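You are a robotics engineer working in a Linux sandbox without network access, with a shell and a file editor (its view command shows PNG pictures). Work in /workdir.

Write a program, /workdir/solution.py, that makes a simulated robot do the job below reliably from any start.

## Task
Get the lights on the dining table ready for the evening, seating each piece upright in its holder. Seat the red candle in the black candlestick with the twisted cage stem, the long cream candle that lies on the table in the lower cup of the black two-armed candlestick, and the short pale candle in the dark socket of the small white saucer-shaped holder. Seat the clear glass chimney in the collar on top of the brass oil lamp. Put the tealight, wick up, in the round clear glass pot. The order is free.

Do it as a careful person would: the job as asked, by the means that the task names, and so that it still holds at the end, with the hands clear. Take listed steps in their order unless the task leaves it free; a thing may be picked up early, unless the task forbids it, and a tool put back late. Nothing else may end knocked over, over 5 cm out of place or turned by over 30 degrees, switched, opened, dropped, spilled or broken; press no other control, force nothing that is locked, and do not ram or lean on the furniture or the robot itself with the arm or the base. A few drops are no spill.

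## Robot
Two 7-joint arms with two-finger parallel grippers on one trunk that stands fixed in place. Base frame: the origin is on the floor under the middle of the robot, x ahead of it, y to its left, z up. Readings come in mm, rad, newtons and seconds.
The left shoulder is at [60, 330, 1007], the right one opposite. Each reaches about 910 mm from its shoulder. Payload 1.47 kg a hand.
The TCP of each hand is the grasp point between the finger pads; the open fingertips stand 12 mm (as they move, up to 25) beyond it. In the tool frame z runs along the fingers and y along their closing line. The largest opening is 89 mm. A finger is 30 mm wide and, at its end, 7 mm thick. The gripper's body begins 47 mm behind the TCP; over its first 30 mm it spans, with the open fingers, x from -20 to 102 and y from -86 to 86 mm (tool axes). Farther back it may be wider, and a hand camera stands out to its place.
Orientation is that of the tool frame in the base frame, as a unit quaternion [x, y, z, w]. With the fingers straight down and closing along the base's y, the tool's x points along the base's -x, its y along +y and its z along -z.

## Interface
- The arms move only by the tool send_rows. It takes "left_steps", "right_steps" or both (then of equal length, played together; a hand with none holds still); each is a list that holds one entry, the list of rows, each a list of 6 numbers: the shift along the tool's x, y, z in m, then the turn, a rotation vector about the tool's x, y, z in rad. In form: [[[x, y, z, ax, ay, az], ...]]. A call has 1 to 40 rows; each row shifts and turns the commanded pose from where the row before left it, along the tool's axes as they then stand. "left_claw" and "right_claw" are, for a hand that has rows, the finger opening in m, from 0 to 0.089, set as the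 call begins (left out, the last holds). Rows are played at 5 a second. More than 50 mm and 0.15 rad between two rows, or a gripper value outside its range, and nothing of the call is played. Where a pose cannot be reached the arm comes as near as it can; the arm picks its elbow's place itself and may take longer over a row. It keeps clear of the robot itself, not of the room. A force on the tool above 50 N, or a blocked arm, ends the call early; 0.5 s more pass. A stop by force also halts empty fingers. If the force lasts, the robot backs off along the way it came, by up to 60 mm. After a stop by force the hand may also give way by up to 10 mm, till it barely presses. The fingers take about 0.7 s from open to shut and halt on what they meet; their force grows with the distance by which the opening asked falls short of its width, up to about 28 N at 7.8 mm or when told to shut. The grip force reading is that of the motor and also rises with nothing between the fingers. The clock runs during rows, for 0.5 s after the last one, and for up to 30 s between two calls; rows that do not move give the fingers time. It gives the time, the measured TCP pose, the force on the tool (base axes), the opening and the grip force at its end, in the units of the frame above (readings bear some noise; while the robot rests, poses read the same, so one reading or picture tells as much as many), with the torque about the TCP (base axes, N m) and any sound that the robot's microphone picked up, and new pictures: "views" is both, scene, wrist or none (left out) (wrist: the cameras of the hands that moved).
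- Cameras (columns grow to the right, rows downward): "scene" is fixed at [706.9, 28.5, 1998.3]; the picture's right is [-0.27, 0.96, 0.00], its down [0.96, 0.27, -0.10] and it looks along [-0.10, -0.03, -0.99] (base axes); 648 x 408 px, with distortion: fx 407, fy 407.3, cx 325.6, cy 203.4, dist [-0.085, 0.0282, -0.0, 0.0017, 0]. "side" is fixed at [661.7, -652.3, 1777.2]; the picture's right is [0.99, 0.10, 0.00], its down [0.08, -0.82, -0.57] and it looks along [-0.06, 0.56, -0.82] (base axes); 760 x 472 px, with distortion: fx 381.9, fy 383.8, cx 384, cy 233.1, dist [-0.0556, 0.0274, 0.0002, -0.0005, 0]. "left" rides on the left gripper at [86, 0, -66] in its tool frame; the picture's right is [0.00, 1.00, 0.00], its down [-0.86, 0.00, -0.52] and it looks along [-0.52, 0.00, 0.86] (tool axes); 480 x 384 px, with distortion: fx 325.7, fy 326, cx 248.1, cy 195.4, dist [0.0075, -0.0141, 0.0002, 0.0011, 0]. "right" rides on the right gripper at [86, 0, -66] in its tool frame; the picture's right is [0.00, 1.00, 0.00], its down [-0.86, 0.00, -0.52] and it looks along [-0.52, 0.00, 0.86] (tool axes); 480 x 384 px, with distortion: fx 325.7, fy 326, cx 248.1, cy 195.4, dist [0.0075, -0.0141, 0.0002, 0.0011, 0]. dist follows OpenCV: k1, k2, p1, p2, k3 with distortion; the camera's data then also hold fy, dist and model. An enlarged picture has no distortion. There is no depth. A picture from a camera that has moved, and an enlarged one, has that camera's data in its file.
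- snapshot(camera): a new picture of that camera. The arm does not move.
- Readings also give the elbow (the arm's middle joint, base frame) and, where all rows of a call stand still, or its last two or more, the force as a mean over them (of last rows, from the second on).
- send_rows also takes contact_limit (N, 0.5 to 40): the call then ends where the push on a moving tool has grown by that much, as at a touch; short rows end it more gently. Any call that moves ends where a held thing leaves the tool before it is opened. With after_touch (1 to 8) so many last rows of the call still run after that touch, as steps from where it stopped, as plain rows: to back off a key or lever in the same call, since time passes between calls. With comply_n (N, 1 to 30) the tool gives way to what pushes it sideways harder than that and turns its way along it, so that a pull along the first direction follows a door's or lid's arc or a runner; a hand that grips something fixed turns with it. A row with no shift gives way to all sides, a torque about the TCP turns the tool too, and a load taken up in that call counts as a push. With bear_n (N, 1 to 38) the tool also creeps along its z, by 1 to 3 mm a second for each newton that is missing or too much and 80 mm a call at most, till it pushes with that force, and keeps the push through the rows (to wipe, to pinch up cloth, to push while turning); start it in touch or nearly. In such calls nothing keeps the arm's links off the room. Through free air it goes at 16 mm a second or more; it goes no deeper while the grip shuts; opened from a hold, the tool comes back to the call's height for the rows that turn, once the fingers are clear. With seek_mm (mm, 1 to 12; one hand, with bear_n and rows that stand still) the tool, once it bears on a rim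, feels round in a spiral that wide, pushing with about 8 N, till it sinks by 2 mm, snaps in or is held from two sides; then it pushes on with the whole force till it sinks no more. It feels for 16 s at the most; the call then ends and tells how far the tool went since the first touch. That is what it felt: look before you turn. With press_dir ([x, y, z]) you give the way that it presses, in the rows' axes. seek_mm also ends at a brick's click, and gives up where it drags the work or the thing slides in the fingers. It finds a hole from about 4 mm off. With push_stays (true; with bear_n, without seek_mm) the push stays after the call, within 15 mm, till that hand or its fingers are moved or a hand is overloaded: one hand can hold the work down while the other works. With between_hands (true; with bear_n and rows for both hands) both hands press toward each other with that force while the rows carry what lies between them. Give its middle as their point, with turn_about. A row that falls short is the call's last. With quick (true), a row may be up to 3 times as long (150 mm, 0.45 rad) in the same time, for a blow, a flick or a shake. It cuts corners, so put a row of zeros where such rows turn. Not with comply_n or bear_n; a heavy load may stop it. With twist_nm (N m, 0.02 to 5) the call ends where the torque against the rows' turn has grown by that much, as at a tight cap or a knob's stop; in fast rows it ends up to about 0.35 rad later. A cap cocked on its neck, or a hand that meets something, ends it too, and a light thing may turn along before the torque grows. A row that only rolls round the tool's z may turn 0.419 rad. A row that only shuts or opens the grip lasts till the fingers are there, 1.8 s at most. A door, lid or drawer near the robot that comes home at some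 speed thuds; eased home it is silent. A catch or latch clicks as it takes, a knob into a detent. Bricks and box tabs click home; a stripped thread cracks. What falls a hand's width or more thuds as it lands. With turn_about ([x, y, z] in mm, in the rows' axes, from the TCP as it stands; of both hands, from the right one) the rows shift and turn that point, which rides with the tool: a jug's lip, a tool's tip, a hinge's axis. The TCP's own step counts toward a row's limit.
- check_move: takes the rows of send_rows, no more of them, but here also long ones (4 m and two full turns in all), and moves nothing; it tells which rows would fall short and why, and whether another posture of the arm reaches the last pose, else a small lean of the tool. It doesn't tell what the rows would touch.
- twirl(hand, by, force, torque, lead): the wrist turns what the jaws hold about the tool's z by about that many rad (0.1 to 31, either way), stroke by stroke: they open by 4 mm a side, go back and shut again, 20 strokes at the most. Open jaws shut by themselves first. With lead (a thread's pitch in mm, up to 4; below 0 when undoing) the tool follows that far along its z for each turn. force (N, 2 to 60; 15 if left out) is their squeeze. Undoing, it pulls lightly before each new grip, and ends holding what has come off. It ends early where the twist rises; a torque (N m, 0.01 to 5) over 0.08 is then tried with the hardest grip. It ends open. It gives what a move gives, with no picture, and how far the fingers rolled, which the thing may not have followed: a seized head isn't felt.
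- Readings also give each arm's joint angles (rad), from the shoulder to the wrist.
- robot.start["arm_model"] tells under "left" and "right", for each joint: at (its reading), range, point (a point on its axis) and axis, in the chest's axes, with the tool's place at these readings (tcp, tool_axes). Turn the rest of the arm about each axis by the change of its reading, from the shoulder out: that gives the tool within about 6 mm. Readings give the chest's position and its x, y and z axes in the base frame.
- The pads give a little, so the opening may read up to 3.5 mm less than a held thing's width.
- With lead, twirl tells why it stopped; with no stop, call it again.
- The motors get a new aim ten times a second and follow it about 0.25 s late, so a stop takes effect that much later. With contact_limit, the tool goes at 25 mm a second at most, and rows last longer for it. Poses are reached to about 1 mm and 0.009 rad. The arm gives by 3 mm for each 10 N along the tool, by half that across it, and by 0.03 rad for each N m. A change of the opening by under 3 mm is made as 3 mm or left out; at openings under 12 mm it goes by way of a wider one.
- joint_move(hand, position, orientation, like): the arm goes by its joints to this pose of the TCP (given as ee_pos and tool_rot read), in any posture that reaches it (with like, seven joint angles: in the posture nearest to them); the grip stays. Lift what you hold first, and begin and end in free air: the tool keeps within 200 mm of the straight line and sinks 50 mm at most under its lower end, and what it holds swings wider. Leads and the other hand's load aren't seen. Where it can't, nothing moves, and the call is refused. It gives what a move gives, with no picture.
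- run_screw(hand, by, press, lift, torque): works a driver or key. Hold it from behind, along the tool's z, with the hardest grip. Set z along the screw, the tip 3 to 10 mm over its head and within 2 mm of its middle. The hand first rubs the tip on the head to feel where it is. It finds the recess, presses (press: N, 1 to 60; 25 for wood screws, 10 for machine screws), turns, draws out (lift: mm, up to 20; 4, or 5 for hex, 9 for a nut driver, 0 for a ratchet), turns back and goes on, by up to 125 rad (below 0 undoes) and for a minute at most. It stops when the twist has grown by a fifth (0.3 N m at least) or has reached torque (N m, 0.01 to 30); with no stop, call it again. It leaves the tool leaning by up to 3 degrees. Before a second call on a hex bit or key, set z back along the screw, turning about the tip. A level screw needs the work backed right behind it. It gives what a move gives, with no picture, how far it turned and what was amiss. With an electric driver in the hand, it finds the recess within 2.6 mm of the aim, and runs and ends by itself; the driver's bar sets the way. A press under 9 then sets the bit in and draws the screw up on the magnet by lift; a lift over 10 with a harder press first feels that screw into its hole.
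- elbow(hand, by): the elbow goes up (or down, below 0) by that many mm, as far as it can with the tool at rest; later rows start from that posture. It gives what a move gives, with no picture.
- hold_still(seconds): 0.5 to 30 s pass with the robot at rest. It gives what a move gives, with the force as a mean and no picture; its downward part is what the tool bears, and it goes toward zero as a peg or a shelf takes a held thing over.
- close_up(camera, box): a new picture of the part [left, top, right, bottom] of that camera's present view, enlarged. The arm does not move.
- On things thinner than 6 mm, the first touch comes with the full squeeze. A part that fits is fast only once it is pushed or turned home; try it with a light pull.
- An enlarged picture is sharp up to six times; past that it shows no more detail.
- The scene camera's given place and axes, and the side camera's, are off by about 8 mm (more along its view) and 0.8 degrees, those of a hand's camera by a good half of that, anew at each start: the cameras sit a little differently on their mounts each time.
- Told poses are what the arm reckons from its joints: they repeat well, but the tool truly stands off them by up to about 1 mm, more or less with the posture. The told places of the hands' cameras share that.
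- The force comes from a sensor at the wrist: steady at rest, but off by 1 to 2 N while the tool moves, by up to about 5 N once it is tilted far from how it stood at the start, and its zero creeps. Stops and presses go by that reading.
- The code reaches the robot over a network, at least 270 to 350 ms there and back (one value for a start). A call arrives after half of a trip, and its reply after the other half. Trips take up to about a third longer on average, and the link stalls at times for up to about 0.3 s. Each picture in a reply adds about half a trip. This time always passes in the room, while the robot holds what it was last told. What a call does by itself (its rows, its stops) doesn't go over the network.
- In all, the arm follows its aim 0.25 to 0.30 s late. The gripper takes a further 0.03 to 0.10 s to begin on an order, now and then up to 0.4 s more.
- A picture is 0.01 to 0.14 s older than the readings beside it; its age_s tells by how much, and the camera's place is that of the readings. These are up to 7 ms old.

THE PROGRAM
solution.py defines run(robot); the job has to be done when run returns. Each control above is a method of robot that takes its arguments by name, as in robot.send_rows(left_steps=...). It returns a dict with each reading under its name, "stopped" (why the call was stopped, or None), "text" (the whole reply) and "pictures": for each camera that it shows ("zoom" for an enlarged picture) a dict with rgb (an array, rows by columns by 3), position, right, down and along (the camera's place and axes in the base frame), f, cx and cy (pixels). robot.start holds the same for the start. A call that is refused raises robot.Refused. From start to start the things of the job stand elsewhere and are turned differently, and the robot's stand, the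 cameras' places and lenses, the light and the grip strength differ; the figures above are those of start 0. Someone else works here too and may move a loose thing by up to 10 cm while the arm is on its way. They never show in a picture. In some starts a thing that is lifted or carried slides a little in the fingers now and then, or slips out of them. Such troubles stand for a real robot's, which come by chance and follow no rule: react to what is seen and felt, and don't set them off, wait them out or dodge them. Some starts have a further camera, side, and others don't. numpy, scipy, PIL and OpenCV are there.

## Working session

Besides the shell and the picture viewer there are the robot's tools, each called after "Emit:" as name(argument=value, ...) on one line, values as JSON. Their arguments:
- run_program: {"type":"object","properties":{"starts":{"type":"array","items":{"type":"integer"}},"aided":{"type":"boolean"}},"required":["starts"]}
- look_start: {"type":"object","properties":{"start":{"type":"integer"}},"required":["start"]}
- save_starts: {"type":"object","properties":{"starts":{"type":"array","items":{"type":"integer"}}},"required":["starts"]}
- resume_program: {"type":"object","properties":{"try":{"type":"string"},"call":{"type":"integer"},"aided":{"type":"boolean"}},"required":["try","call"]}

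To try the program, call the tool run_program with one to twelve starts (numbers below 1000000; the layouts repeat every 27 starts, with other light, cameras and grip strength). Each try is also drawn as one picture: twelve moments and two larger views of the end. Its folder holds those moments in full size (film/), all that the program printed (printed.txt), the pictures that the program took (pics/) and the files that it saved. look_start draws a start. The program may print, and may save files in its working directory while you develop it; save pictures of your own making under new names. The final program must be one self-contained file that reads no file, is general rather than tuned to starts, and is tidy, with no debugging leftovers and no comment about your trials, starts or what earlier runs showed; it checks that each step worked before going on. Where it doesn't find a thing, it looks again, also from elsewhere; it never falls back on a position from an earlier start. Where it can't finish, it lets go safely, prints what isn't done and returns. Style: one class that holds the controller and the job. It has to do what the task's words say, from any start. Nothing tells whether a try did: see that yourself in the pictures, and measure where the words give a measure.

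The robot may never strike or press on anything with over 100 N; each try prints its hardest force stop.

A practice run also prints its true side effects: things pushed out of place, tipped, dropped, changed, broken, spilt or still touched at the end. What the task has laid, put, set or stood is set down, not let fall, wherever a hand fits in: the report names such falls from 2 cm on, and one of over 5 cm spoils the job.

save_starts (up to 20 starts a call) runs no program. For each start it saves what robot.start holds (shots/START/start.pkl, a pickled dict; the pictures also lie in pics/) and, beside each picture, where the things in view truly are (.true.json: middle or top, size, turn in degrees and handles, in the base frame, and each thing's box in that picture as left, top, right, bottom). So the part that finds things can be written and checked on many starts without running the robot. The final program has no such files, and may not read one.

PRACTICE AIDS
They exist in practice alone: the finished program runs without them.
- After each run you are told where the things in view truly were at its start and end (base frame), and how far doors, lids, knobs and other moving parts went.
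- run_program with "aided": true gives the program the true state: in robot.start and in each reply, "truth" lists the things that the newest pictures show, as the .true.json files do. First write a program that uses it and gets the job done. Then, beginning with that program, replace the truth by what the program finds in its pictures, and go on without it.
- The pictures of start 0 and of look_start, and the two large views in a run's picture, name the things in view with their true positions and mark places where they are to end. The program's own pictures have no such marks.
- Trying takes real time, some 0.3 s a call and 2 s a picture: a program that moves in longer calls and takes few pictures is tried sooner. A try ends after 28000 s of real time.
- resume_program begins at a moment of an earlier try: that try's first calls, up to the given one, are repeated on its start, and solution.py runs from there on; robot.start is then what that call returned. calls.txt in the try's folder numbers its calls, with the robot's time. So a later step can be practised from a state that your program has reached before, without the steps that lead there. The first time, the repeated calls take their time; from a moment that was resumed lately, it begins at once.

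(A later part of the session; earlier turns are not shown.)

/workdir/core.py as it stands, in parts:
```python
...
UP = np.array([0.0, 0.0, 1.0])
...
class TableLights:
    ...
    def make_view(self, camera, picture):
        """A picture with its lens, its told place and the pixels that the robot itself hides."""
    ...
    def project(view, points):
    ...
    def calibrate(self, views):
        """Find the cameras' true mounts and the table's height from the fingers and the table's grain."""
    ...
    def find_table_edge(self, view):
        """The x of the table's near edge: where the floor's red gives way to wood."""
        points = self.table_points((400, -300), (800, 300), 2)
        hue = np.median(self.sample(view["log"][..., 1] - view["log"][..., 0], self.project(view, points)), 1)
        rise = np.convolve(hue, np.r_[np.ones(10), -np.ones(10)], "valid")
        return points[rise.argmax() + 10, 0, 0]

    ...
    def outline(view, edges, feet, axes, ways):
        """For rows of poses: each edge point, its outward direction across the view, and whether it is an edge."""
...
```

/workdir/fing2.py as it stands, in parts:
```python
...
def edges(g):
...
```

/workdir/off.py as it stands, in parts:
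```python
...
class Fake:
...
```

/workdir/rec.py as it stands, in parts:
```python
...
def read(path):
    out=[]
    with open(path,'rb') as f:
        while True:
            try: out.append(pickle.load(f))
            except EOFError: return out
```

```bash
cd /workdir && cat src/3c_find.py src/3d_survey.py src/4plan.py src/5job.py
```

```text
    # ---------------------------------------------------------------- outlines

    @staticmethod
    def edge_points(name):
        """A table of the points that may lie on a thing's outline.

        Columns: radius, height, angle, the slopes of the faces below and above, how many of those two must
        face the camera, the offset of the part, and its colour. A row with -1 faces lies on a side, and its
        angle tells which.
        """
        rows, flat = [], 30.0

        def add_ring(radius, height, below, above, faces, offset, colour):
            count = int(np.clip(radius, 20, 48))
            rows.extend((radius, height, 2 * np.pi * (k + 0.5) / count, below, above, faces, offset, *colour)
                        for k in range(count))

        for colour, profile, offset in SHAPES[name]:
            slopes = [(r1 - r0) / (z1 - z0) for (r0, z0), (r1, z1) in zip(profile, profile[1:])]
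            for (radius, height), below, above in zip(profile, [flat] + slopes, slopes + [-flat]):
                if below > above:
                    add_ring(radius, height, below, above, 1, offset, colour)
            for a, b, slope in zip(profile, profile[1:], slopes):
                count = int((b[1] - a[1]) / 9)
                rows.extend((*(np.array(a) + (k + 0.5) / count * np.subtract(b, a)), side, slope, slope, -1,
                             offset, *colour) for k in range(count) for side in (1, -1))
        for radius, height, slope, facing in GLASS_RIMS.get(name, []):
            add_ring(radius, height, slope, slope, 2 * facing, 0, THROUGH_GLASS)
        return np.array(rows)

    @staticmethod
    def outline(view, edges, feet, axes, ways):
        """For rows of poses: each edge point, its outward direction across the view, and whether it is an edge."""
        radius, height, angle, below, above, faces, offset = edges[:, :7].T
        axis = axes[:, None]
        base = feet[:, None] + offset[:, None] * ways[:, None]
        to_camera = view["at"] - base
        level = (to_camera * axis).sum(2)
        to_camera = to_camera - level[..., None] * axis
        distance = np.linalg.norm(to_camera, axis=2) + 1e-6
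        toward = to_camera / distance[..., None]
        beside = np.cross(axis, toward)
        level = level - height
        graze = (radius + below * level) / distance
        side = faces < 0
        angle = np.where(side, angle * np.arccos(graze.clip(-1, 1)), angle)
        cos, sin = np.cos(angle)[..., None], np.sin(angle)[..., None]
        radial = cos * toward + sin * beside
        points = base + height[:, None] * axis + radius[:, None] * radial
        facing = sum(distance * cos[..., 0] - radius - slope * level > 0 for slope in (below, above))
        rise = sum(slope / np.hypot(1, slope) for slope in (below, above)) * (faces == 1)
        spread = sum(1 / np.hypot(1, slope) for slope in (below, above))
        tangent = np.where(side[:, None], axis + below[:, None] * radial, cos * beside - sin * toward)
        across = unit(np.cross(tangent, points - view["at"]))
        across *= np.sign((across * (spread[:, None] * radial - rise[:, None] * axis)).sum(2, keepdims=True))
        return points, across, np.where(side, np.abs(graze) < 0.98, facing == faces)

    def usable(self, view, name):
        """The part of a view that neither the robot nor another known thing takes up."""
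        taken = view["hidden"].copy()
        others = {other: thing for other, thing in self.things.items() if other not in (name, "pot", "chimney")}
        load = self.held.get(view["camera"])
        if load and load["name"] != name:
            tcp, axes = self.tool_of(view)
            others[load["name"]] = dict(foot=tcp + axes @ load["foot"], axis=axes @ load["axis"])
        for other, thing in others.items():
            if other in HOLDERS and name in PIECES and self.on_holder(name, other):
                continue
            frame = tool_frame(thing["axis"], thing["axis"][[1, 2, 0]] + [0.3, 0, 0])
            for _, profile, offset in SHAPES[other]:
                rings = np.vstack([self.ring(16) * (radius + 1.5) + height * UP for radius, height in profile])
                self.paint(view, taken, thing["foot"] + offset * thing.get("way", UP) + rings @ frame.T)
        return 1 - taken.astype(np.float32)

    def on_holder(self, name, holder):
        return PIECES[name]["holder"] == holder and name in self.seated

    @staticmethod
    def evidence(step, colours):
        """How well steps of colour across edges agree with the colours expected there."""
        return np.where(np.any(colours, -1), (step * colours).sum(-1), np.linalg.norm(step, axis=-1) * 2.5)

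    def score(self, views, masks, edges, feet, axes, ways, width):
        """For rows of poses, how clearly the views show this outline: 1 at best."""
        total, count, full = np.zeros((3, len(feet)))
        for view, mask in zip(views, masks):
            middle = self.project(view, feet + axes * edges[:, 1].mean())
            near = np.flatnonzero((np.abs(middle / mask.shape[::-1] - 0.5) < 0.75).all(1))
            for part in np.array_split(near, len(near) // 2000 + 1) if len(near) else []:
                points, across, valid = self.outline(view, edges, feet[part], axes[part], ways[part])
                inner, outer = (self.project(view, points + sign * width * across) for sign in (-1, 1))
                seen = valid & (self.sample(mask, inner) + self.sample(mask, outer) > 1.99)
                step = self.sample(view["log"], inner) - self.sample(view["log"], outer)
                total[part] += (self.evidence(step, edges[:, 7:]).clip(-1, 1) * seen).sum(1)
                count[part] += seen.sum(1)
                full[part] = np.maximum(full[part], valid.sum(1))
        return total / np.maximum(count, 0.5 * full * len(views) ** 0.5 + 1)

    def nearest_edges(self, view, pixels, normals, colours, reach):
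        """The clearest edge along each normal within reach, and its strength."""
        offsets = np.arange(-reach - 1.5, reach + 1.6, 0.5)
        profile = self.sample(view["rgb"], pixels[:, None] + offsets[:, None] * normals[:, None]) + 6
        level = np.sqrt(profile.min(1, keepdims=True) * profile.max(1, keepdims=True))
        strength = self.evidence((profile[:, :-4] - profile[:, 4:]) / level, colours[:, None])
        offsets = offsets[2:-2]
        best = (strength * np.exp(-0.5 * (offsets / reach) ** 2))[:, 1:-1].argmax(1) + 1
        before, peak, after = (strength[np.arange(len(best)), best + k] for k in (-1, 0, 1))
        shift = offsets[best] + 0.25 * ((after - before) / np.maximum(2 * peak - before - after, 1e-6)).clip(-1, 1)
        return pixels + shift[:, None] * normals, np.where((peak >= before) & (peak >= after), peak, 0)

    def fit(self, views, masks, edges, build, spread, reaches=(4, 2, 1.2)):
        """Adjust a pose to the edges in the views.

        build turns a vector of adjustments, each expected within its spread, into (foot, axis, way, swell).
        Gives the adjustments and the share of the outline that was found.
        """
        def trace(view, x):
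            foot, axis, way, swell = build(x)
            swollen = edges + np.eye(edges.shape[1])[0] * swell
            return [part[0] for part in self.outline(view, swollen, foot[None], axis[None], way[None])]

        x, spread, share = np.zeros(len(spread)), np.array(spread, float), 0.0
        for reach in reaches:
            found, expected = [], 0
            for view, mask in zip(views, masks):
                points, across, valid = trace(view, x)
                pixels = self.project(view, points)
                normals = self.project(view, points + across) - pixels
                valid &= self.sample(mask, pixels + normals) + self.sample(mask, pixels - normals) > 1.99
                if valid.sum() < 6:
                    continue
                scale = np.median(np.linalg.norm(normals[valid], axis=1))
                edge, strength = self.nearest_edges(view, pixels, unit(normals), edges[:, 7:], max(2, reach * scale))
                expected += valid.sum()
                valid &= strength > 0.2
                found.append((view, valid, edge[valid], unit(normals[valid]),
                              np.sqrt(strength[valid].clip(0, 1)) / np.hypot(0.4, 0.3 * scale)))
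            if sum(part[1].sum() for part in found) < 10:
                return x, 0.0

            def misfit(x):
                return np.concatenate([((self.project(view, trace(view, x)[0][valid]) - edge) * normal).sum(1) * weight
                                       for view, valid, edge, normal, weight in found])

            jacobian = np.column_stack([misfit(x + step) for step in np.diag(spread * 1e-3)])
            error = misfit(x)
            jacobian = (jacobian - error[:, None]) / 1e-3
            change = np.zeros(len(x))
            for loose in (2.0, 1.5, 1.0, 1.0, 1.0):
                weight = 0.3 / (1 + ((error + jacobian @ change) / (loose * max(1, reach / 1.5))) ** 2)
                change = -np.linalg.solve(jacobian.T * weight @ jacobian + np.eye(len(x)),
                                          jacobian.T * weight @ error + x / spread)
            x = x + change * spread
            share = (np.abs(error + jacobian @ change) < 2).sum() / expected
        return x, share

    # ---------------------------------------------------------------- finding things

    def search(self, name, views, masks, low, high, lying):
        """The best-looking place of a thing on the table within a rectangle: (score, thing)."""
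        edges = self.edges[name]
        lift = PIECES[name]["radius"] - 1 if lying else 0
        back = PIECES[name]["length"] / 2 if lying else 0

        def rate(places, angles, edges, width):
            ways = np.column_stack([np.cos(angles), np.sin(angles), 0 * angles])
            axes = ways if lying else np.tile(UP, (len(places), 1))
            return self.score(views, masks, edges, places - back * axes, axes, ways, width)

        places = self.table_points(low, high, 6).reshape(-1, 3) + lift * UP
        for other in self.things:
            for x, y, radius, bottom, _ in self.cylinders(other) if other != name else []:
                if bottom < self.table + 5:
                    places = places[np.hypot(places[:, 0] - x, places[:, 1] - y) > min(radius, 50) + 4]
        angles = np.zeros(len(places))
        if lying or name == "twin stick":
            core = edges[edges[:, 6] == 0]
            if lying:
                core = core[(np.abs(core[:, 1] - back) < 14) & (core[:, 5] < 0)]
            first = np.max([rate(places, angles + angle, core, 4) for angle in np.arange(6 if lying else 1) / 1.9], 0)
            places = places[np.argsort(-first)[:300 if lying else 40]]
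            turns = np.arange(0, 2 * np.pi if name in ("twin stick", "chimney") else np.pi, np.pi / 36)
            places, angles = np.repeat(places, len(turns), 0), np.tile(turns, len(places))
        if not len(places):
            return 0.0, None
        scores = rate(places, angles, edges[::3] if len(places) > 3000 else edges, 4)
        picks = []
        for _ in range(6):
            picks.append(scores.argmax())
            scores[np.linalg.norm(places - places[picks[-1]], axis=1) < 15] = -1
        steps = np.arange(-4.5, 5, 1.5)
        nudges = np.array([(x, y, a) for x in steps for y in steps for a in ((-0.03, 0, 0.03) if lying else (0,))])
        places = (places[picks][:, None] + nudges * [1, 1, 0]).reshape(-1, 3)
        angles = (angles[picks][:, None] + nudges[:, 2]).ravel()
        scores = rate(places, angles, edges, 2)
        best = scores.argmax()
        way = heading(angles[best])
        return scores[best], dict(foot=places[best] - back * way, axis=way if lying else UP.copy(), way=way)

    def refine(self, name, thing, views, masks, reaches=(4, 2, 1.2), spread=5.0):
        """A thing's place on the table, adjusted to the views: (share of the outline found, thing)."""
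        back = PIECES[name]["length"] / 2 if thing["axis"][2] < 0.7 else 0

        def build(x):
            turn = turned(x[3] * UP)
            axis = turn @ thing["axis"]
            return thing["foot"] + back * (thing["axis"] - axis) + x[:3], axis, turn @ thing["way"], x[4]

        x, share = self.fit(views, masks, self.edges[name], build, [spread, spread, 0.4, 0.05, 0.25], reaches)
        foot, axis, way, _ = build(x * [1, 1, 0, 1, 1])
        return share, dict(foot=foot, axis=axis, way=way)

    def rate(self, name, thing, views, masks):
        return self.score(views, masks, self.edges[name], *(thing[key][None] for key in ("foot", "axis", "way")), 2)[0]

    def camera_pose(self, at, aim, down):
        """The tool pose that puts the hand's camera there, looking at a point, with the picture's down that way."""
        along, down, right = tool_frame(np.subtract(aim, at), down).T[[2, 0, 1]]
        axes = np.column_stack([-right, down, along]) @ LENS_AXES.T
        return at - axes @ LENS, axes

    def overview(self):
        """Two enlarged views of the table from the scene camera."""
        return [self.photograph("scene", [(x, y, self.table) for x in (470, 1020) for y in span])
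                for span in ((-620, 60), (-120, 560))]

    def survey(self):
        """Views of the whole work area from both hands and from above."""
        views = []
        for hand in HANDS:
            self.set_fingers(hand, 89)
            self.park(hand)
        for hand, side in zip(HANDS, (1, -1)):
            for (x, y, z), (aim_x, aim_y), roll in SURVEY:
                pose = self.camera_pose(np.array([x, side * y, z]), (aim_x, side * aim_y, self.table),
                                        -heading(side * np.radians(roll)))
                joints, cost = self.postures(hand, [pose])
                if np.isfinite(cost[0]):
                    self.travel(hand, joints[0])
                    views.append(self.photograph(hand))
            self.park(hand)
        return views + self.overview()

    # ---------------------------------------------------------------- planning

    def lying_grasp(self, name, foot, axis, lean, along):
        """The tool pose on a lying candle, with the fingers leaning toward its foot."""
        normal = unit(UP - axis * axis[2])
        axes = tool_frame(-np.cos(lean) * normal - np.sin(lean) * axis, -axis)
        corner = foot + along * axis
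        corner[2] = self.table + 1.5
        return corner - axes @ [-15 * np.sign(lean), 0, fingertip(20)], axes

    def grasp(self, name, style):
        """The tool pose on a piece for a style of grasp: (lean, distance from the foot, heading)."""
        lean, along, angle = style
        foot, axis = self.things[name]["foot"], self.things[name]["axis"]
        if name == "tealight":
            axes = tool_frame(np.cos(lean) * heading(angle) - np.sin(lean) * UP, UP + heading(angle))
            return foot + along * UP - axes @ [-11, 0, fingertip(37)], axes
        if axis[2] > 0.7:
            normal = unit(np.cross(axis, np.cross(axis, heading(angle))))
            axes = tool_frame(-np.cos(lean) * normal - np.sin(lean) * axis, -axis)
            return foot + along * axis - axes @ [0, 0, 6], axes
        return self.lying_grasp(name, foot, axis, lean, along)

    def grasp_styles(self, name):
        """Ways to take a piece, grouped by how it then sits in the hand, each group with a cost."""
        headings = np.radians(np.arange(-75, 76, 15))
        if name == "tealight":
            return [(cost, [(np.radians(lean), 5.0, angle) for angle in headings])
                    for lean, cost in ((68, 0), (60, 0.5), (52, 1.2), (44, 2), (36, 3), (28, 4))]
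        if name == "chimney":
            return [(cost, [(np.radians(lean), along, angle) for angle in headings])
                    for lean, along, cost in ((42, 120, 0), (32, 120, 0.4), (50, 130, 0.6), (20, 125, 1))]
        if self.things[name]["axis"][2] > 0.7:
            return [(0, [(np.radians(30), 75.0, angle) for angle in headings])]
        return [(cost + abs(along - 75) / 20, [(np.radians(lean), along, 0.0)])
                for lean, cost in ((35, 0), (28, 0.2), (20, 0.8)) for along in (75.0, 60.0)]

    def load_in(self, name, pose):
        """The piece as a load of a hand that grips it at this pose."""
        tcp, axes = pose
        thing = self.things[name]
        return dict(name=name, foot=axes.T @ (thing["foot"] - tcp), axis=axes.T @ thing["axis"],
                    width=PIECES[name]["width"])

    @staticmethod
    def upright_pose(load, foot, angle):
        """The tool pose that holds the load upright with its foot there, pointing along a heading."""
        axes = tool_frame(UP, heading(angle)) @ tool_frame(load["axis"], UP).T
        return foot - axes @ load["foot"], axes

    def seat_of(self, name):
        holder = PIECES[name]["holder"]
        return self.things[holder]["foot"] + HOLDERS[holder]["seat"] * UP

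    def plan_seating(self, hand, load, near):
        """(cost, heading, joint angles above the rim) of the best way to seat a load, or None."""
        name = load["name"]
        holder = PIECES[name]["holder"]
        seat = self.seat_of(name)
        depth = HOLDERS[holder]["rim"] - HOLDERS[holder]["seat"]
        outward = seat - self.arms[hand]["point"][0]
        angles = np.arctan2(outward[1], outward[0]) + np.radians(np.arange(-48, 49, 8))
        room = dict(gap=load["width"] + 16, load=load, skip=[holder])
        above = [self.upright_pose(load, seat + (depth + 25) * UP, angle) for angle in angles]
        joints, cost = self.postures(hand, above, near, **room)
        for best in np.argsort(cost)[:4]:
            lowest = seat + (30 if name == "tealight" else -3) * UP
            if np.isfinite(cost[best]) and self.line_is_free(
                    hand, joints[best], above[best], self.upright_pose(load, lowest, angles[best]), **room):
                return cost[best], angles[best], joints[best]
        return None

    def plan_taking(self, hand, name, styles):
        """(cost, style, joint angles at the grasp) of the best of these grasps, or None."""
        poses = [self.grasp(name, style) for style in styles]
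        room = dict(gap=PIECES[name]["width"] + 22, load=None, skip=[name], on_table=True)
        joints, cost = self.postures(hand, poses, REST, **room)
        for best in np.argsort(cost)[:4]:
            if np.isfinite(cost[best]) and self.line_is_free(
                    hand, joints[best], poses[best], self.hover(name, poses[best]), **room):
                return cost[best], styles[best], joints[best]
        return None

    def hover(self, name, pose):
        """The pose from which a grasp is approached."""
        tcp, axes = pose
        upright = name != "tealight" and self.things[name]["axis"][2] > 0.7
        return tcp + (-90 * axes[:, 2] if upright else 70 * unit(UP - 0.6 * axes[:, 2])), axes

    def plan_job(self, name):
        """The best (cost, hand, style, joint angles) to take a piece so that it can be seated, or None."""
        plans = []
        for hand in HANDS:
            for extra, styles in self.grasp_styles(name):
                if plans and extra > min(plan[0] for plan in plans):
                    continue
                taking = self.plan_taking(hand, name, styles)
                if not taking:
                    continue
                seating = self.plan_seating(hand, self.load_in(name, self.grasp(name, taking[1])), taking[2])
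                if seating:
                    plans.append((extra + taking[0] + seating[0], hand, *taking[1:]))
        return min(plans, key=lambda plan: plan[0], default=None)


def run(robot):
    TableLights(robot).run()
```

```bash
cd /workdir && cat rec.py off.py tab.py showlog.py mont.py solution.py build.py; cat runs/007_start0/solution.py
```

```text
import pickle
class Rec:
    """Wraps the robot and logs all calls."""
    def __init__(s,r): s._r=r; s.start=r.start; s.Refused=r.Refused; s._f=open('log.pkl','wb'); pickle.dump(('start',{},r.start),s._f); s._f.flush(); s.n=0
    def __getattr__(s,n):
        def f(**kw):
            try: rep=getattr(s._r,n)(**kw)
            except s._r.Refused as e:
                pickle.dump((n,kw,str(e)),s._f); s._f.flush(); s.n+=1; raise
            s.n+=1; pickle.dump((n,kw,rep),s._f); s._f.flush(); return rep
        return f
def read(path):
    out=[]
    with open(path,'rb') as f:
        while True:
            try: out.append(pickle.load(f))
            except EOFError: return out
import pickle,numpy as np,time,sys
from tab import truth
import core
from core import *
NAMES={'twisted candlestick socket':'twisted stick','twin candlestick low socket':'twin stick','candle':'short candle','chamberstick socket':'saucer','lamp chimney':'chimney','lamp gallery':'lamp','tealight':'tealight','glass pot':'pot'}
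def things_from(T):
    out={}; sp=sorted([t for t in T if t['name']=='spare candle'],key=lambda t:t['centre'][0])
    for t in T:
        n=NAMES.get(t['name']) or (('red candle' if t is sp[0] else 'cream candle') if t['name']=='spare candle' else None)
        if n is None or (n=='pot' and 'top' not in t): continue
        if 'top' in t: out[n]=dict(foot=np.array([*t['top'][:2],760.]),axis=UP.copy())
        else:
            a=np.array([0,1.,0]) if t['tilt']>45 else UP.copy()
            out[n]=dict(foot=np.array(t['centre'])-a*PIECES[n]['length']/2,axis=a)
            if t['tilt']<45: out[n]['foot'][2]=760
    if 'twin stick' in out: out['twin stick']['way']=unit([40,-36,0])
    return out
class Fake:
    Refused=ValueError
    def __init__(s,st): s.start=st
def job(i):
    s,T=truth(i); j=TableLights(Fake(s)); j.things=things_from(list(T.values())); j.table_edge=j.things['lamp']['foot'][0]-240
    for h in HANDS: j.state[h+'_joint angles']=REST+[-.15,0,0,0,0,0,0]
    return j
if __name__=='__main__':
  for i in map(int,sys.argv[1:]):
    j=job(i); print('start',i)
    for n in PIECES:
        t=time.time(); p=j.plan_job(n)
        if p:
            s=j.plan_seating(p[1],j.load_in(n,j.grasp(n,p[2])),p[3])
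            print(f'  {n:13}',round(p[0],2),p[1],np.degrees(p[2][0]).round(),p[2][1],np.degrees(p[2][2]).round(),p[3].round(1),'|',round(s[0],2),np.degrees(s[1]).round(),s[2].round(1),round(time.time()-t,1))
        else: print('  ',n,None,round(time.time()-t,1))
        j.things[n]=dict(foot=j.seat_of(n),axis=UP.copy())
import json,pickle,sys
import numpy as np
def truth(i):
    s=pickle.load(open(f'shots/{i}/start.pkl','rb'))
    T={}
    for c in s['pictures']:
        for t in json.load(open(f'shots/{i}/pics/000_{c}.true.json'))['things']:
            n=t['name']; key=(n,tuple(t.get('centre',t.get('top'))))
            T[key]=t
    return s,T
if __name__=='__main__':
  for i in range(40):
    s,T=truth(i)
    print(i,' '.join(f"{k[0].split()[0][:4]}({k[1][0]:.0f},{k[1][1]:.0f},{k[1][2]:.0f}|{t['yaw']:.0f})" for k,t in T.items()))
  for i in range(40):
    s,T=truth(i)
    print(i,[(c,p['position'].round().tolist(),p['rgb'].shape[:2],p['f'],p['along'].round(2).tolist()) for c,p in s['pictures'].items() if c in('scene','side')], s['pictures']['left']['f'],s['pictures']['left']['rgb'].shape)
import cv2,numpy as np,sys,glob
from mont import grid
from rec import read
def rundir(a): return sorted(glob.glob('runs/*'))[-1] if a=='-' else glob.glob('runs/'+a+'*')[0]
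if __name__=='__main__':
  L=read(rundir(sys.argv[1])+'/log.pkl'); ims=[]
  if len(sys.argv)==2: print([(i,k.get('camera')) for i,(n,k,r) in enumerate(L) if i and isinstance(r,dict) and r.get('pictures')]); sys.exit()
  for i in sys.argv[4:]:
    p=list(L[int(i)][2]['pictures'].values())[0]; im=p['rgb'][...,::-1]
    if p['down'][2]>0.2: im=im[::-1,::-1]
    im=cv2.resize(np.ascontiguousarray(im),None,fx=float(sys.argv[3]),fy=float(sys.argv[3]),interpolation=cv2.INTER_AREA); cv2.putText(im,i,(5,20),0,0.6,(0,255,255),1); ims.append(im)
  cv2.imwrite('v/m.png',grid(ims,int(sys.argv[2])))
import pickle,cv2,numpy as np,sys
def load(i): return pickle.load(open(f'shots/{i}/start.pkl','rb'))
def grid(ims,n):
    h=max(i.shape[0] for i in ims); w=max(i.shape[1] for i in ims)
    ims=[cv2.copyMakeBorder(i,0,h-i.shape[0],0,w-i.shape[1],cv2.BORDER_CONSTANT) for i in ims]
    while len(ims)%n: ims.append(np.zeros_like(ims[0]))
    return np.vstack([np.hstack(ims[k:k+n]) for k in range(0,len(ims),n)])
if __name__=='__main__':
    cam=sys.argv[1]; ids=list(map(int,sys.argv[2:]))
    ims=[]
    for i in ids:
        im=np.ascontiguousarray(load(i)['pictures'][cam]['rgb'][...,::-1]); cv2.putText(im,str(i),(5,20),0,0.7,(0,255,255),2); ims.append(im)
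    cv2.imwrite('v/m.png',grid(ims,3))
import sys; sys.path.insert(0,'/workdir')
from core import *
from rec import Rec
def run(robot):
    j=TableLights(Rec(robot)); v=j.survey(); print(len(v))
import glob
open('/workdir/core.py','w').write(''.join(open(f).read() for f in sorted(glob.glob('/workdir/src/*.py'))))
import sys; sys.path.insert(0,'/workdir')
from core import *
from rec import Rec
from off import things_from
np.set_printoptions(precision=2,suppress=True,linewidth=200)
class Dev(TableLights):
    def truth(s,*names):
        for t in s.state.get('truth',[]) if isinstance(s.state.get('truth'),list) else []:
            if any(n in t['name'] for n in names): print('    T',{k:v for k,v in t.items() if k in('name','centre','tilt','yaw','foot_top_z')})
    def pr(s,h,m,*a): print(s.robot.n,m,s.state[h+'_ee_pos'],'F',s.state[h+'_contact_force'],'gap',s.gap(h),s.state[h+'_gripper_force'],'t',s.state['t'],*a)
    def run(s):
        tr=s.state['truth']; print(type(tr), str(tr)[:200])
        s.things=things_from(tr); s.table_edge=s.things['lamp']['foot'][0]-240
        for h in HANDS: s.park(h)
        for n in ('chimney','short candle','red candle','tealight'):
            c,h,style,q=s.plan_job(n); print(n,h,style,q); W=PIECES[n]['width']; holder=PIECES[n]['holder']
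            s.set_fingers(h,W+22); g=s.grasp(n,style); hv=s.hover(n,g)
            s.travel(h,s.inverse(h,hv[0][None],hv[1][None],[q])[0][0],hv); s.pr(h,'hover',hv[0]); s.call('snapshot',camera=h)
            s.glide(h,(g[0]+(hv[0]-g[0])*.15,g[1])); s.call('snapshot',camera=h)
            r=s.glide(h,g,row=2,contact_limit=4); s.pr(h,'at',g[0],r)
            s.call('send_rows',**{h+'_steps':[[[0.]*6]*4],h+'_claw':0.}); s.pr(h,'closed')
            s.held[h]=s.load_in(n,s.pose(h)); s.held[h]['width']=s.gap(h); print(s.held[h])
            s.shift(h,[(UP*45,10)]); s.pr(h,'lifted'); s.call('snapshot',camera=h); s.truth(n.split()[-1])
            c,ang,q=s.plan_seating(h,s.held[h],s.joints(h)); seat=s.seat_of(n); depth=HOLDERS[holder]['rim']-HOLDERS[holder]['seat']
            ab=s.upright_pose(s.held[h],seat+(depth+25)*UP,ang)
            back=(ab[0]-heading(ang)*70+UP*10,ab[1]); s.travel(h,s.inverse(h,back[0][None],back[1][None],[q])[0][0],back); s.call('snapshot',camera=h)
            s.glide(h,ab); s.pr(h,'above',ab[0]); s.call('snapshot',camera=h); s.truth(n.split()[-1])
            lo=s.upright_pose(s.held[h],seat+(depth+5)*UP,ang)
            for k in range(3): s.glide(h,lo); s.pr(h,'low',s.pose(h)[0]-lo[0],Rotation.from_matrix(lo[1]@s.pose(h)[1].T).as_rotvec()*1000)
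            s.call('snapshot',camera=h); s.truth(n.split()[-1]); f0=s.force(h)
            r=s.shift(h,[(-UP*(depth+10),1)],contact_limit=3); s.pr(h,'down',r,s.pose(h)[0]-lo[0],s.force(h)-f0); print(s.state['text'][-300:] if 0 else '')
            s.call('snapshot',camera=h); s.truth(n.split()[-1])
            s.shift(h,[(UP*(4 if n=='tealight' else 1),1)]); s.pr(h,'back',s.force(h)-f0)
            s.held[h]=None; s.set_fingers(h,W+(8 if n=='tealight' else 16)); s.pr(h,'open'); s.call('snapshot',camera=h); s.truth(n.split()[-1])
            s.things[n]=dict(foot=seat,axis=UP.copy())
            s.shift(h,[(UP*70,10)] if n=='tealight' else [(-s.pose(h)[1][:,2]*90,10)]); s.call('snapshot',camera=h); s.truth(n.split()[-1])
            if n=='red candle' or n=='chimney': s.park(h)
def run(robot): Dev(Rec(robot)).run()
```

Emit:
run_program(starts=[2,3,4,5,6,7], aided=true)

```text
start 2: the program ran to its end; ended at 52 s after 30 calls; force stops 0; side effects: none; picture: runs/009_start2/film.png
truly, at the start (base frame, mm): spare candle middle [580.0, -20.0, 770.0], turned 180.0 degrees; twisted candlestick socket top [860.0, 300.0, 995.0], turned 180.0 degrees; spare candle middle [660.0, -100.0, 770.0], turned 180.0 degrees; twin candlestick low socket top [834.0, 118.0, 1006.0], turned 180.0 degrees; candle middle [590.0, 345.0, 770.0], turned 180.0 degrees; chamberstick socket top [710.0, 240.0, 772.0], turned 120.0 degrees; lamp chimney middle [693.0, 115.0, 845.0], turned -134.0 degrees; lamp gallery top [740.0, 0.0, 900.0], turned 180.0 degrees; tealight middle [599.0, -286.0, 767.0], turned 178.0 degrees; glass pot top [801.0, -354.0, 768.0], turned 9.0 degrees
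truly, at the end (base frame, mm): spare candle middle [580.0, -20.0, 770.0], turned 180.0 degrees; twisted candlestick socket top [860.0, 300.0, 995.0], turned 180.0 degrees; spare candle middle [660.0, -100.0, 770.0], turned 180.0 degrees; twin candlestick low socket top [834.0, 118.0, 1006.0], turned 180.0 degrees; candle middle [590.0, 345.0, 770.0], turned 180.0 degrees; chamberstick socket top [710.0, 240.0, 772.0], turned 120.0 degrees; lamp chimney middle [693.0, 115.0, 845.0], turned -134.0 degrees; lamp gallery top [740.0, 0.0, 900.0], turned 180.0 degrees; tealight middle [599.0, -286.0, 767.0], turned 178.0 degrees; glass pot top [801.0, -354.0, 768.0], turned 9.0 degrees
truly, parts that move: lamp wick wheel turns from 0 (shut) to 90 (open) degrees: 0 at the start, 0 to 0 on the way, 0 at the end
12

start 3: the program ran to its end; ended at 49 s after 30 calls; force stops 0; side effects: none; picture: runs/009_start3/film.png
truly, at the start (base frame, mm): spare candle middle [630.0, 30.0, 770.0], turned 180.0 degrees; twisted candlestick socket top [910.0, 350.0, 995.0], turned 180.0 degrees; spare candle middle [710.0, -50.0, 770.0], turned 180.0 degrees; twin candlestick low socket top [884.0, 167.0, 1006.0], turned 180.0 degrees; candle middle [640.0, 395.0, 770.0], turned 180.0 degrees; chamberstick socket top [760.0, 290.0, 772.0], turned 120.0 degrees; lamp chimney middle [722.0, 174.0, 845.0], turned 99.0 degrees; lamp gallery top [790.0, 50.0, 900.0], turned 180.0 degrees; tealight middle [857.0, -319.0, 767.0], turned -141.0 degrees; glass pot top [860.0, -210.0, 768.0], turned 179.0 degrees
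truly, at the end (base frame, mm): spare candle middle [630.0, 30.0, 770.0], turned 180.0 degrees; twisted candlestick socket top [910.0, 350.0, 995.0], turned 180.0 degrees; spare candle middle [710.0, -50.0, 770.0], turned 180.0 degrees; twin candlestick low socket top [884.0, 167.0, 1006.0], turned 180.0 degrees; candle middle [640.0, 395.0, 770.0], turned 180.0 degrees; chamberstick socket top [760.0, 290.0, 772.0], turned 120.0 degrees; lamp chimney middle [722.0, 174.0, 845.0], turned 99.0 degrees; lamp gallery top [790.0, 50.0, 900.0], turned 180.0 degrees; tealight middle [857.0, -319.0, 767.0], turned -141.0 degrees; glass pot top [860.0, -210.0, 768.0], turned 179.0 degrees
truly, parts that move: lamp wick wheel turns from 0 (shut) to 90 (open) degrees: 0 at the start, 0 to 0 on the way, 0 at the end
12

start 4: the program ran to its end; ended at 53 s after 30 calls; force stops 0; side effects: none; picture: runs/009_start4/film.png
truly, at the start (base frame, mm): spare candle middle [580.0, -20.0, 770.0], turned 180.0 degrees; twisted candlestick socket top [860.0, 300.0, 995.0], turned 180.0 degrees; spare candle middle [660.0, -100.0, 770.0], turned 180.0 degrees; twin candlestick low socket top [834.0, 118.0, 1006.0], turned 180.0 degrees; candle middle [590.0, 345.0, 770.0], turned 180.0 degrees; chamberstick socket top [710.0, 240.0, 772.0], turned 120.0 degrees; lamp chimney middle [643.0, 62.0, 845.0], turned 90.0 degrees; lamp gallery top [740.0, 0.0, 900.0], turned 180.0 degrees; tealight middle [809.0, -423.0, 767.0], turned 21.0 degrees; glass pot top [818.0, -257.0, 768.0], turned -10.0 degrees
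truly, at the end (base frame, mm): spare candle middle [580.0, -20.0, 770.0], turned 180.0 degrees; twisted candlestick socket top [860.0, 300.0, 995.0], turned 180.0 degrees; spare candle middle [660.0, -100.0, 770.0], turned 180.0 degrees; twin candlestick low socket top [834.0, 118.0, 1006.0], turned 180.0 degrees; candle middle [590.0, 345.0, 770.0], turned 180.0 degrees; chamberstick socket top [710.0, 240.0, 772.0], turned 120.0 degrees; lamp chimney middle [643.0, 62.0, 845.0], turned 90.0 degrees; lamp gallery top [740.0, 0.0, 900.0], turned 180.0 degrees; tealight middle [809.0, -423.0, 767.0], turned 21.0 degrees; glass pot top [818.0, -257.0, 768.0], turned -10.0 degrees
truly, parts that move: lamp wick wheel turns from 0 (shut) to 90 (open) degrees: 0 at the start, 0 to 0 on the way, 0 at the end
12

start 5: the program ran to its end; ended at 53 s after 30 calls; force stops 0; side effects: none; picture: runs/009_start5/film.png
truly, at the start (base frame, mm): spare candle middle [580.0, -20.0, 770.0], turned 180.0 degrees; twisted candlestick socket top [860.0, 300.0, 995.0], turned 180.0 degrees; spare candle middle [660.0, -100.0, 770.0], turned 180.0 degrees; twin candlestick low socket top [834.0, 118.0, 1006.0], turned 180.0 degrees; candle middle [590.0, 345.0, 770.0], turned 180.0 degrees; chamberstick socket top [710.0, 240.0, 772.0], turned 120.0 degrees; lamp chimney middle [557.0, 147.0, 845.0], turned -148.0 degrees; lamp gallery top [740.0, 0.0, 900.0], turned 180.0 degrees; tealight middle [715.0, -338.0, 767.0], turned 68.0 degrees; glass pot top [860.0, -372.0, 768.0], turned 170.0 degrees
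truly, at the end (base frame, mm): spare candle middle [580.0, -20.0, 770.0], turned 180.0 degrees; twisted candlestick socket top [860.0, 300.0, 995.0], turned 180.0 degrees; spare candle middle [660.0, -100.0, 770.0], turned 180.0 degrees; twin candlestick low socket top [834.0, 118.0, 1006.0], turned 180.0 degrees; candle middle [590.0, 345.0, 770.0], turned 180.0 degrees; chamberstick socket top [710.0, 240.0, 772.0], turned 120.0 degrees; lamp chimney middle [557.0, 147.0, 845.0], turned -148.0 degrees; lamp gallery top [740.0, 0.0, 900.0], turned 180.0 degrees; tealight middle [715.0, -338.0, 767.0], turned 68.0 degrees; glass pot top [860.0, -372.0, 768.0], turned 170.0 degrees
truly, parts that move: lamp wick wheel turns from 0 (shut) to 90 (open) degrees: 0 at the start, 0 to 0 on the way, 0 at the end
12

start 6: the program ran to its end; ended at 52 s after 30 calls; force stops 0; side effects: none; picture: runs/009_start6/film.png
truly, at the start (base frame, mm): spare candle middle [580.0, -20.0, 770.0], turned -180.0 degrees; twisted candlestick socket top [860.0, 300.0, 995.0], turned -180.0 degrees; spare candle middle [660.0, -100.0, 770.0], turned -180.0 degrees; twin candlestick low socket top [834.0, 118.0, 1006.0], turned 180.0 degrees; candle middle [590.0, 345.0, 770.0], turned -180.0 degrees; chamberstick socket top [710.0, 240.0, 772.0], turned 120.0 degrees; lamp chimney middle [586.0, 230.0, 845.0], turned -172.0 degrees; lamp gallery top [740.0, 0.0, 900.0], turned 180.0 degrees; tealight middle [811.0, -431.0, 767.0], turned -86.0 degrees; glass pot top [793.0, -188.0, 768.0], turned -69.0 degrees
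truly, at the end (base frame, mm): spare candle middle [580.0, -20.0, 770.0], turned -180.0 degrees; twisted candlestick socket top [860.0, 300.0, 995.0], turned -180.0 degrees; spare candle middle [660.0, -100.0, 770.0], turned -180.0 degrees; twin candlestick low socket top [834.0, 118.0, 1006.0], turned 180.0 degrees; candle middle [590.0, 345.0, 770.0], turned -180.0 degrees; chamberstick socket top [710.0, 240.0, 772.0], turned 120.0 degrees; lamp chimney middle [586.0, 230.0, 845.0], turned -172.0 degrees; lamp gallery top [740.0, 0.0, 900.0], turned 180.0 degrees; tealight middle [811.0, -431.0, 767.0], turned -86.0 degrees; glass pot top [793.0, -188.0, 768.0], turned -69.0 degrees
truly, parts that move: lamp wick wheel turns from 0 (shut) to 90 (open) degrees: 0 at the start, 0 to 0 on the way, 0 at the end
12

start 7: the program ran to its end; ended at 52 s after 30 calls; force stops 0; side effects: none; picture: runs/009_start7/film.png
truly, at the start (base frame, mm): spare candle middle [580.0, -20.0, 770.0], turned 180.0 degrees; twisted candlestick socket top [860.0, 300.0, 995.0], turned 180.0 degrees; spare candle middle [660.0, -100.0, 770.0], turned 180.0 degrees; twin candlestick low socket top [834.0, 118.0, 1006.0], turned 180.0 degrees; candle middle [590.0, 345.0, 770.0], turned 180.0 degrees; chamberstick socket top [710.0, 240.0, 772.0], turned 120.0 degrees; lamp chimney middle [740.0, 109.0, 845.0], turned -112.0 degrees; lamp gallery top [740.0, 0.0, 900.0], turned 180.0 degrees; tealight middle [788.0, -402.0, 767.0], turned 122.0 degrees; glass pot top [895.0, -338.0, 768.0], turned 95.0 degrees
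truly, at the end (base frame, mm): spare candle middle [580.0, -20.0, 770.0], turned 180.0 degrees; twisted candlestick socket top [860.0, 300.0, 995.0], turned 180.0 degrees; spare candle middle [660.0, -100.0, 770.0], turned 180.0 degrees; twin candlestick low socket top [834.0, 118.0, 1006.0], turned 180.0 degrees; candle middle [590.0, 345.0, 770.0], turned 180.0 degrees; chamberstick socket top [710.0, 240.0, 772.0], turned 120.0 degrees; lamp chimney middle [740.0, 109.0, 845.0], turned -112.0 degrees; lamp gallery top [740.0, 0.0, 900.0], turned 180.0 degrees; tealight middle [788.0, -402.0, 767.0], turned 122.0 degrees; glass pot top [895.0, -338.0, 768.0], turned 95.0 degrees
truly, parts that move: lamp wick wheel turns from 0 (shut) to 90 (open) degrees: 0 at the start, 0 to 0 on the way, 0 at the end
12
```

```bash
cd /workdir && python3 showlog.py 008_start0; ls runs; du -sh runs; df -h . | tail -1
```

```text
[(6, 'left'), (8, 'left'), (10, 'left'), (12, 'left'), (14, 'left'), (18, 'right'), (20, 'right'), (22, 'right'), (24, 'right'), (26, 'right'), (29, 'scene'), (30, 'scene')]
003_start0
004_start0
005_start0
006_start0
007_start0
008_start0
008_start1
009_start2
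009_start3
009_start4
009_start5
009_start6
009_start7
296M	runs
/dev/vda        252G  1.9G   80G   3% /
```

```bash
cd /workdir && cat > rp.py <<'EOF'
import pickle,numpy as np,time,sys,glob,cv2
from rec import read
from core import *
from off import things_from, Fake
from mont import grid
np.set_printoptions(precision=2,suppress=True,linewidth=200)
def rundir(a): return sorted(glob.glob('runs/*'))[-1] if a=='-' else sorted(glob.glob('runs/'+a))[-1]
def views_of(run,upto=None,cls=TableLights):
    L=read(rundir(run)+'/log.pkl'); j=cls(Fake(L[0][2])); views=[]
    for i,(n,k,r) in enumerate(L[1:upto],1):
        if not isinstance(r,dict): continue
        j.state.update(r)
        if n in('snapshot','close_up'):
            v=j.make_view(k['camera'],list(r['pictures'].values())[0]); v['i']=i; views.append(v)
    return j,views,L
def draw(j,v,things,scale=1.0,col=(0,255,255)):
    im=np.ascontiguousarray(v['rgb'][...,::-1].clip(0,255).astype(np.uint8)); im=cv2.resize(im,None,fx=scale,fy=scale,interpolation=cv2.INTER_CUBIC)
    for n,t in things.items():
        p,a,ok=j.outline(v,j.edges[n],t['foot'][None],t['axis'][None],t.get('way',UP)[None])
        p=p[0][ok[0]]; p=p[(p-v['at'])@v['axes'][:,2]>10]
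        for q in j.project(v,p):
            q=((q+.5)*scale-.5).round().astype(int)
            if 0<=q[0]<im.shape[1] and 0<=q[1]<im.shape[0]: cv2.circle(im,tuple(map(int,q)),0 if scale<1.5 else 1,col,-1)
    return im
EOF
cat > t3.py <<'EOF'
from rp import *
for run in sys.argv[1:]:
    j,views,L=views_of(run); t=time.time()
    views=j.calibrate(views)
    print(run,round(time.time()-t,1),'table',j.table, 'edge',j.find_table_edge(views[-1]),j.find_table_edge(views[-2]))
    for c,m in j.mounts.items(): print('  ',c,m[:3],np.degrees(m[3:]))
    pickle.dump((j.mounts,j.table),open(rundir(run)+'/cal.pkl','wb'))
EOF
python3 build.py; python3 t3.py 008_start0 008_start1 009_start{2,3,4,5,6,7}
```

```text
008_start0 8.3 table 759.6252061189358 edge 514.0 512.0
   left [-1.03 -0.76 -8.27] [0.09 0.31 0.5 ]
   right [-0.74  0.13  4.11] [ 0.12  0.14 -0.  ]
   scene [ -3.18   1.57 -18.57] [-0.77  0.65  0.3 ]
008_start1 7.5 table 759.4830419913409 edge 516.0 516.0
   left [-3.73  1.16  5.47] [-0.02  0.04 -0.39]
   right [-1.78 -0.88 11.02] [0.71 0.21 0.03]
   scene [1.36 6.62 7.54] [-0.06  0.42  0.22]
009_start2 8.0 table 758.7896250129933 edge 516.0 516.0
   left [ 1.03  2.25 -0.16] [-0.14 -0.09 -0.2 ]
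   right [ 2.65  3.18 -8.74] [-0.06  0.24  0.07]
   scene [-1.86  5.16 -6.61] [-0.14  0.69  0.11]
009_start3 7.5 table 759.1100744529489 edge 566.0 566.0
   left [ 0.09 -4.74  2.53] [-0.33  0.63  0.07]
   right [-2.28 -2.26 -0.85] [-0.54  0.18 -0.05]
   scene [19.61 -6.14 13.46] [-0.46 -0.31  0.55]
009_start4 7.4 table 759.5062421588565 edge 652.0 648.0
   left [ 5.35  4.12 -3.1 ] [ 0.25 -0.14  0.03]
   right [ 2.26 -4.19  8.2 ] [-0.4  -0.16 -0.31]
   scene [2.49 2.3  6.15] [ 0.01 -1.07 -0.45]
009_start5 7.5 table 759.7686728609506 edge 650.0 650.0
   left [ 0.62  0.34 -9.74] [-0.15  0.05 -0.23]
   right [ 2.67 -1.22  2.7 ] [ 0.22 -0.05  0.31]
   scene [-6.15 11.38 12.29] [ 0.33 -0.45 -0.12]
009_start6 7.6 table 760.0281285400887 edge 516.0 516.0
   left [ 2.82 -0.23 -2.79] [0.39 0.15 0.43]
   right [-0.11 -2.4  -3.52] [-0.14 -0.49 -0.57]
   scene [ 8.57 14.14  0.58] [ 0.37 -0.07  0.48]
009_start7 6.5 table 759.4628911811881 edge 650.0 650.0
   left [-2.68  2.15  2.01] [-0.59 -0.36  0.17]
   right [-1.11 -0.23  4.16] [ 0.02 -0.   -0.32]
   scene [ 2.35  9.49 -1.43] [-0.37  0.17 -0.2 ]
```

```bash
cd /workdir && python3 showlog.py 009_start3 4 0.8 6 8 10 12 14 18 20 22 24 26 && python3 -c "
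from rec import read
L=read('runs/009_start3/log.pkl'); print(L[29][2]['pictures']['zoom']['rgb'].shape, L[29][2]['pictures']['zoom']['f'], L[29][1])"
```

```text
(411, 648, 3) 676.6 {'camera': 'scene', 'box': [256, 172, 528, 408]}
```

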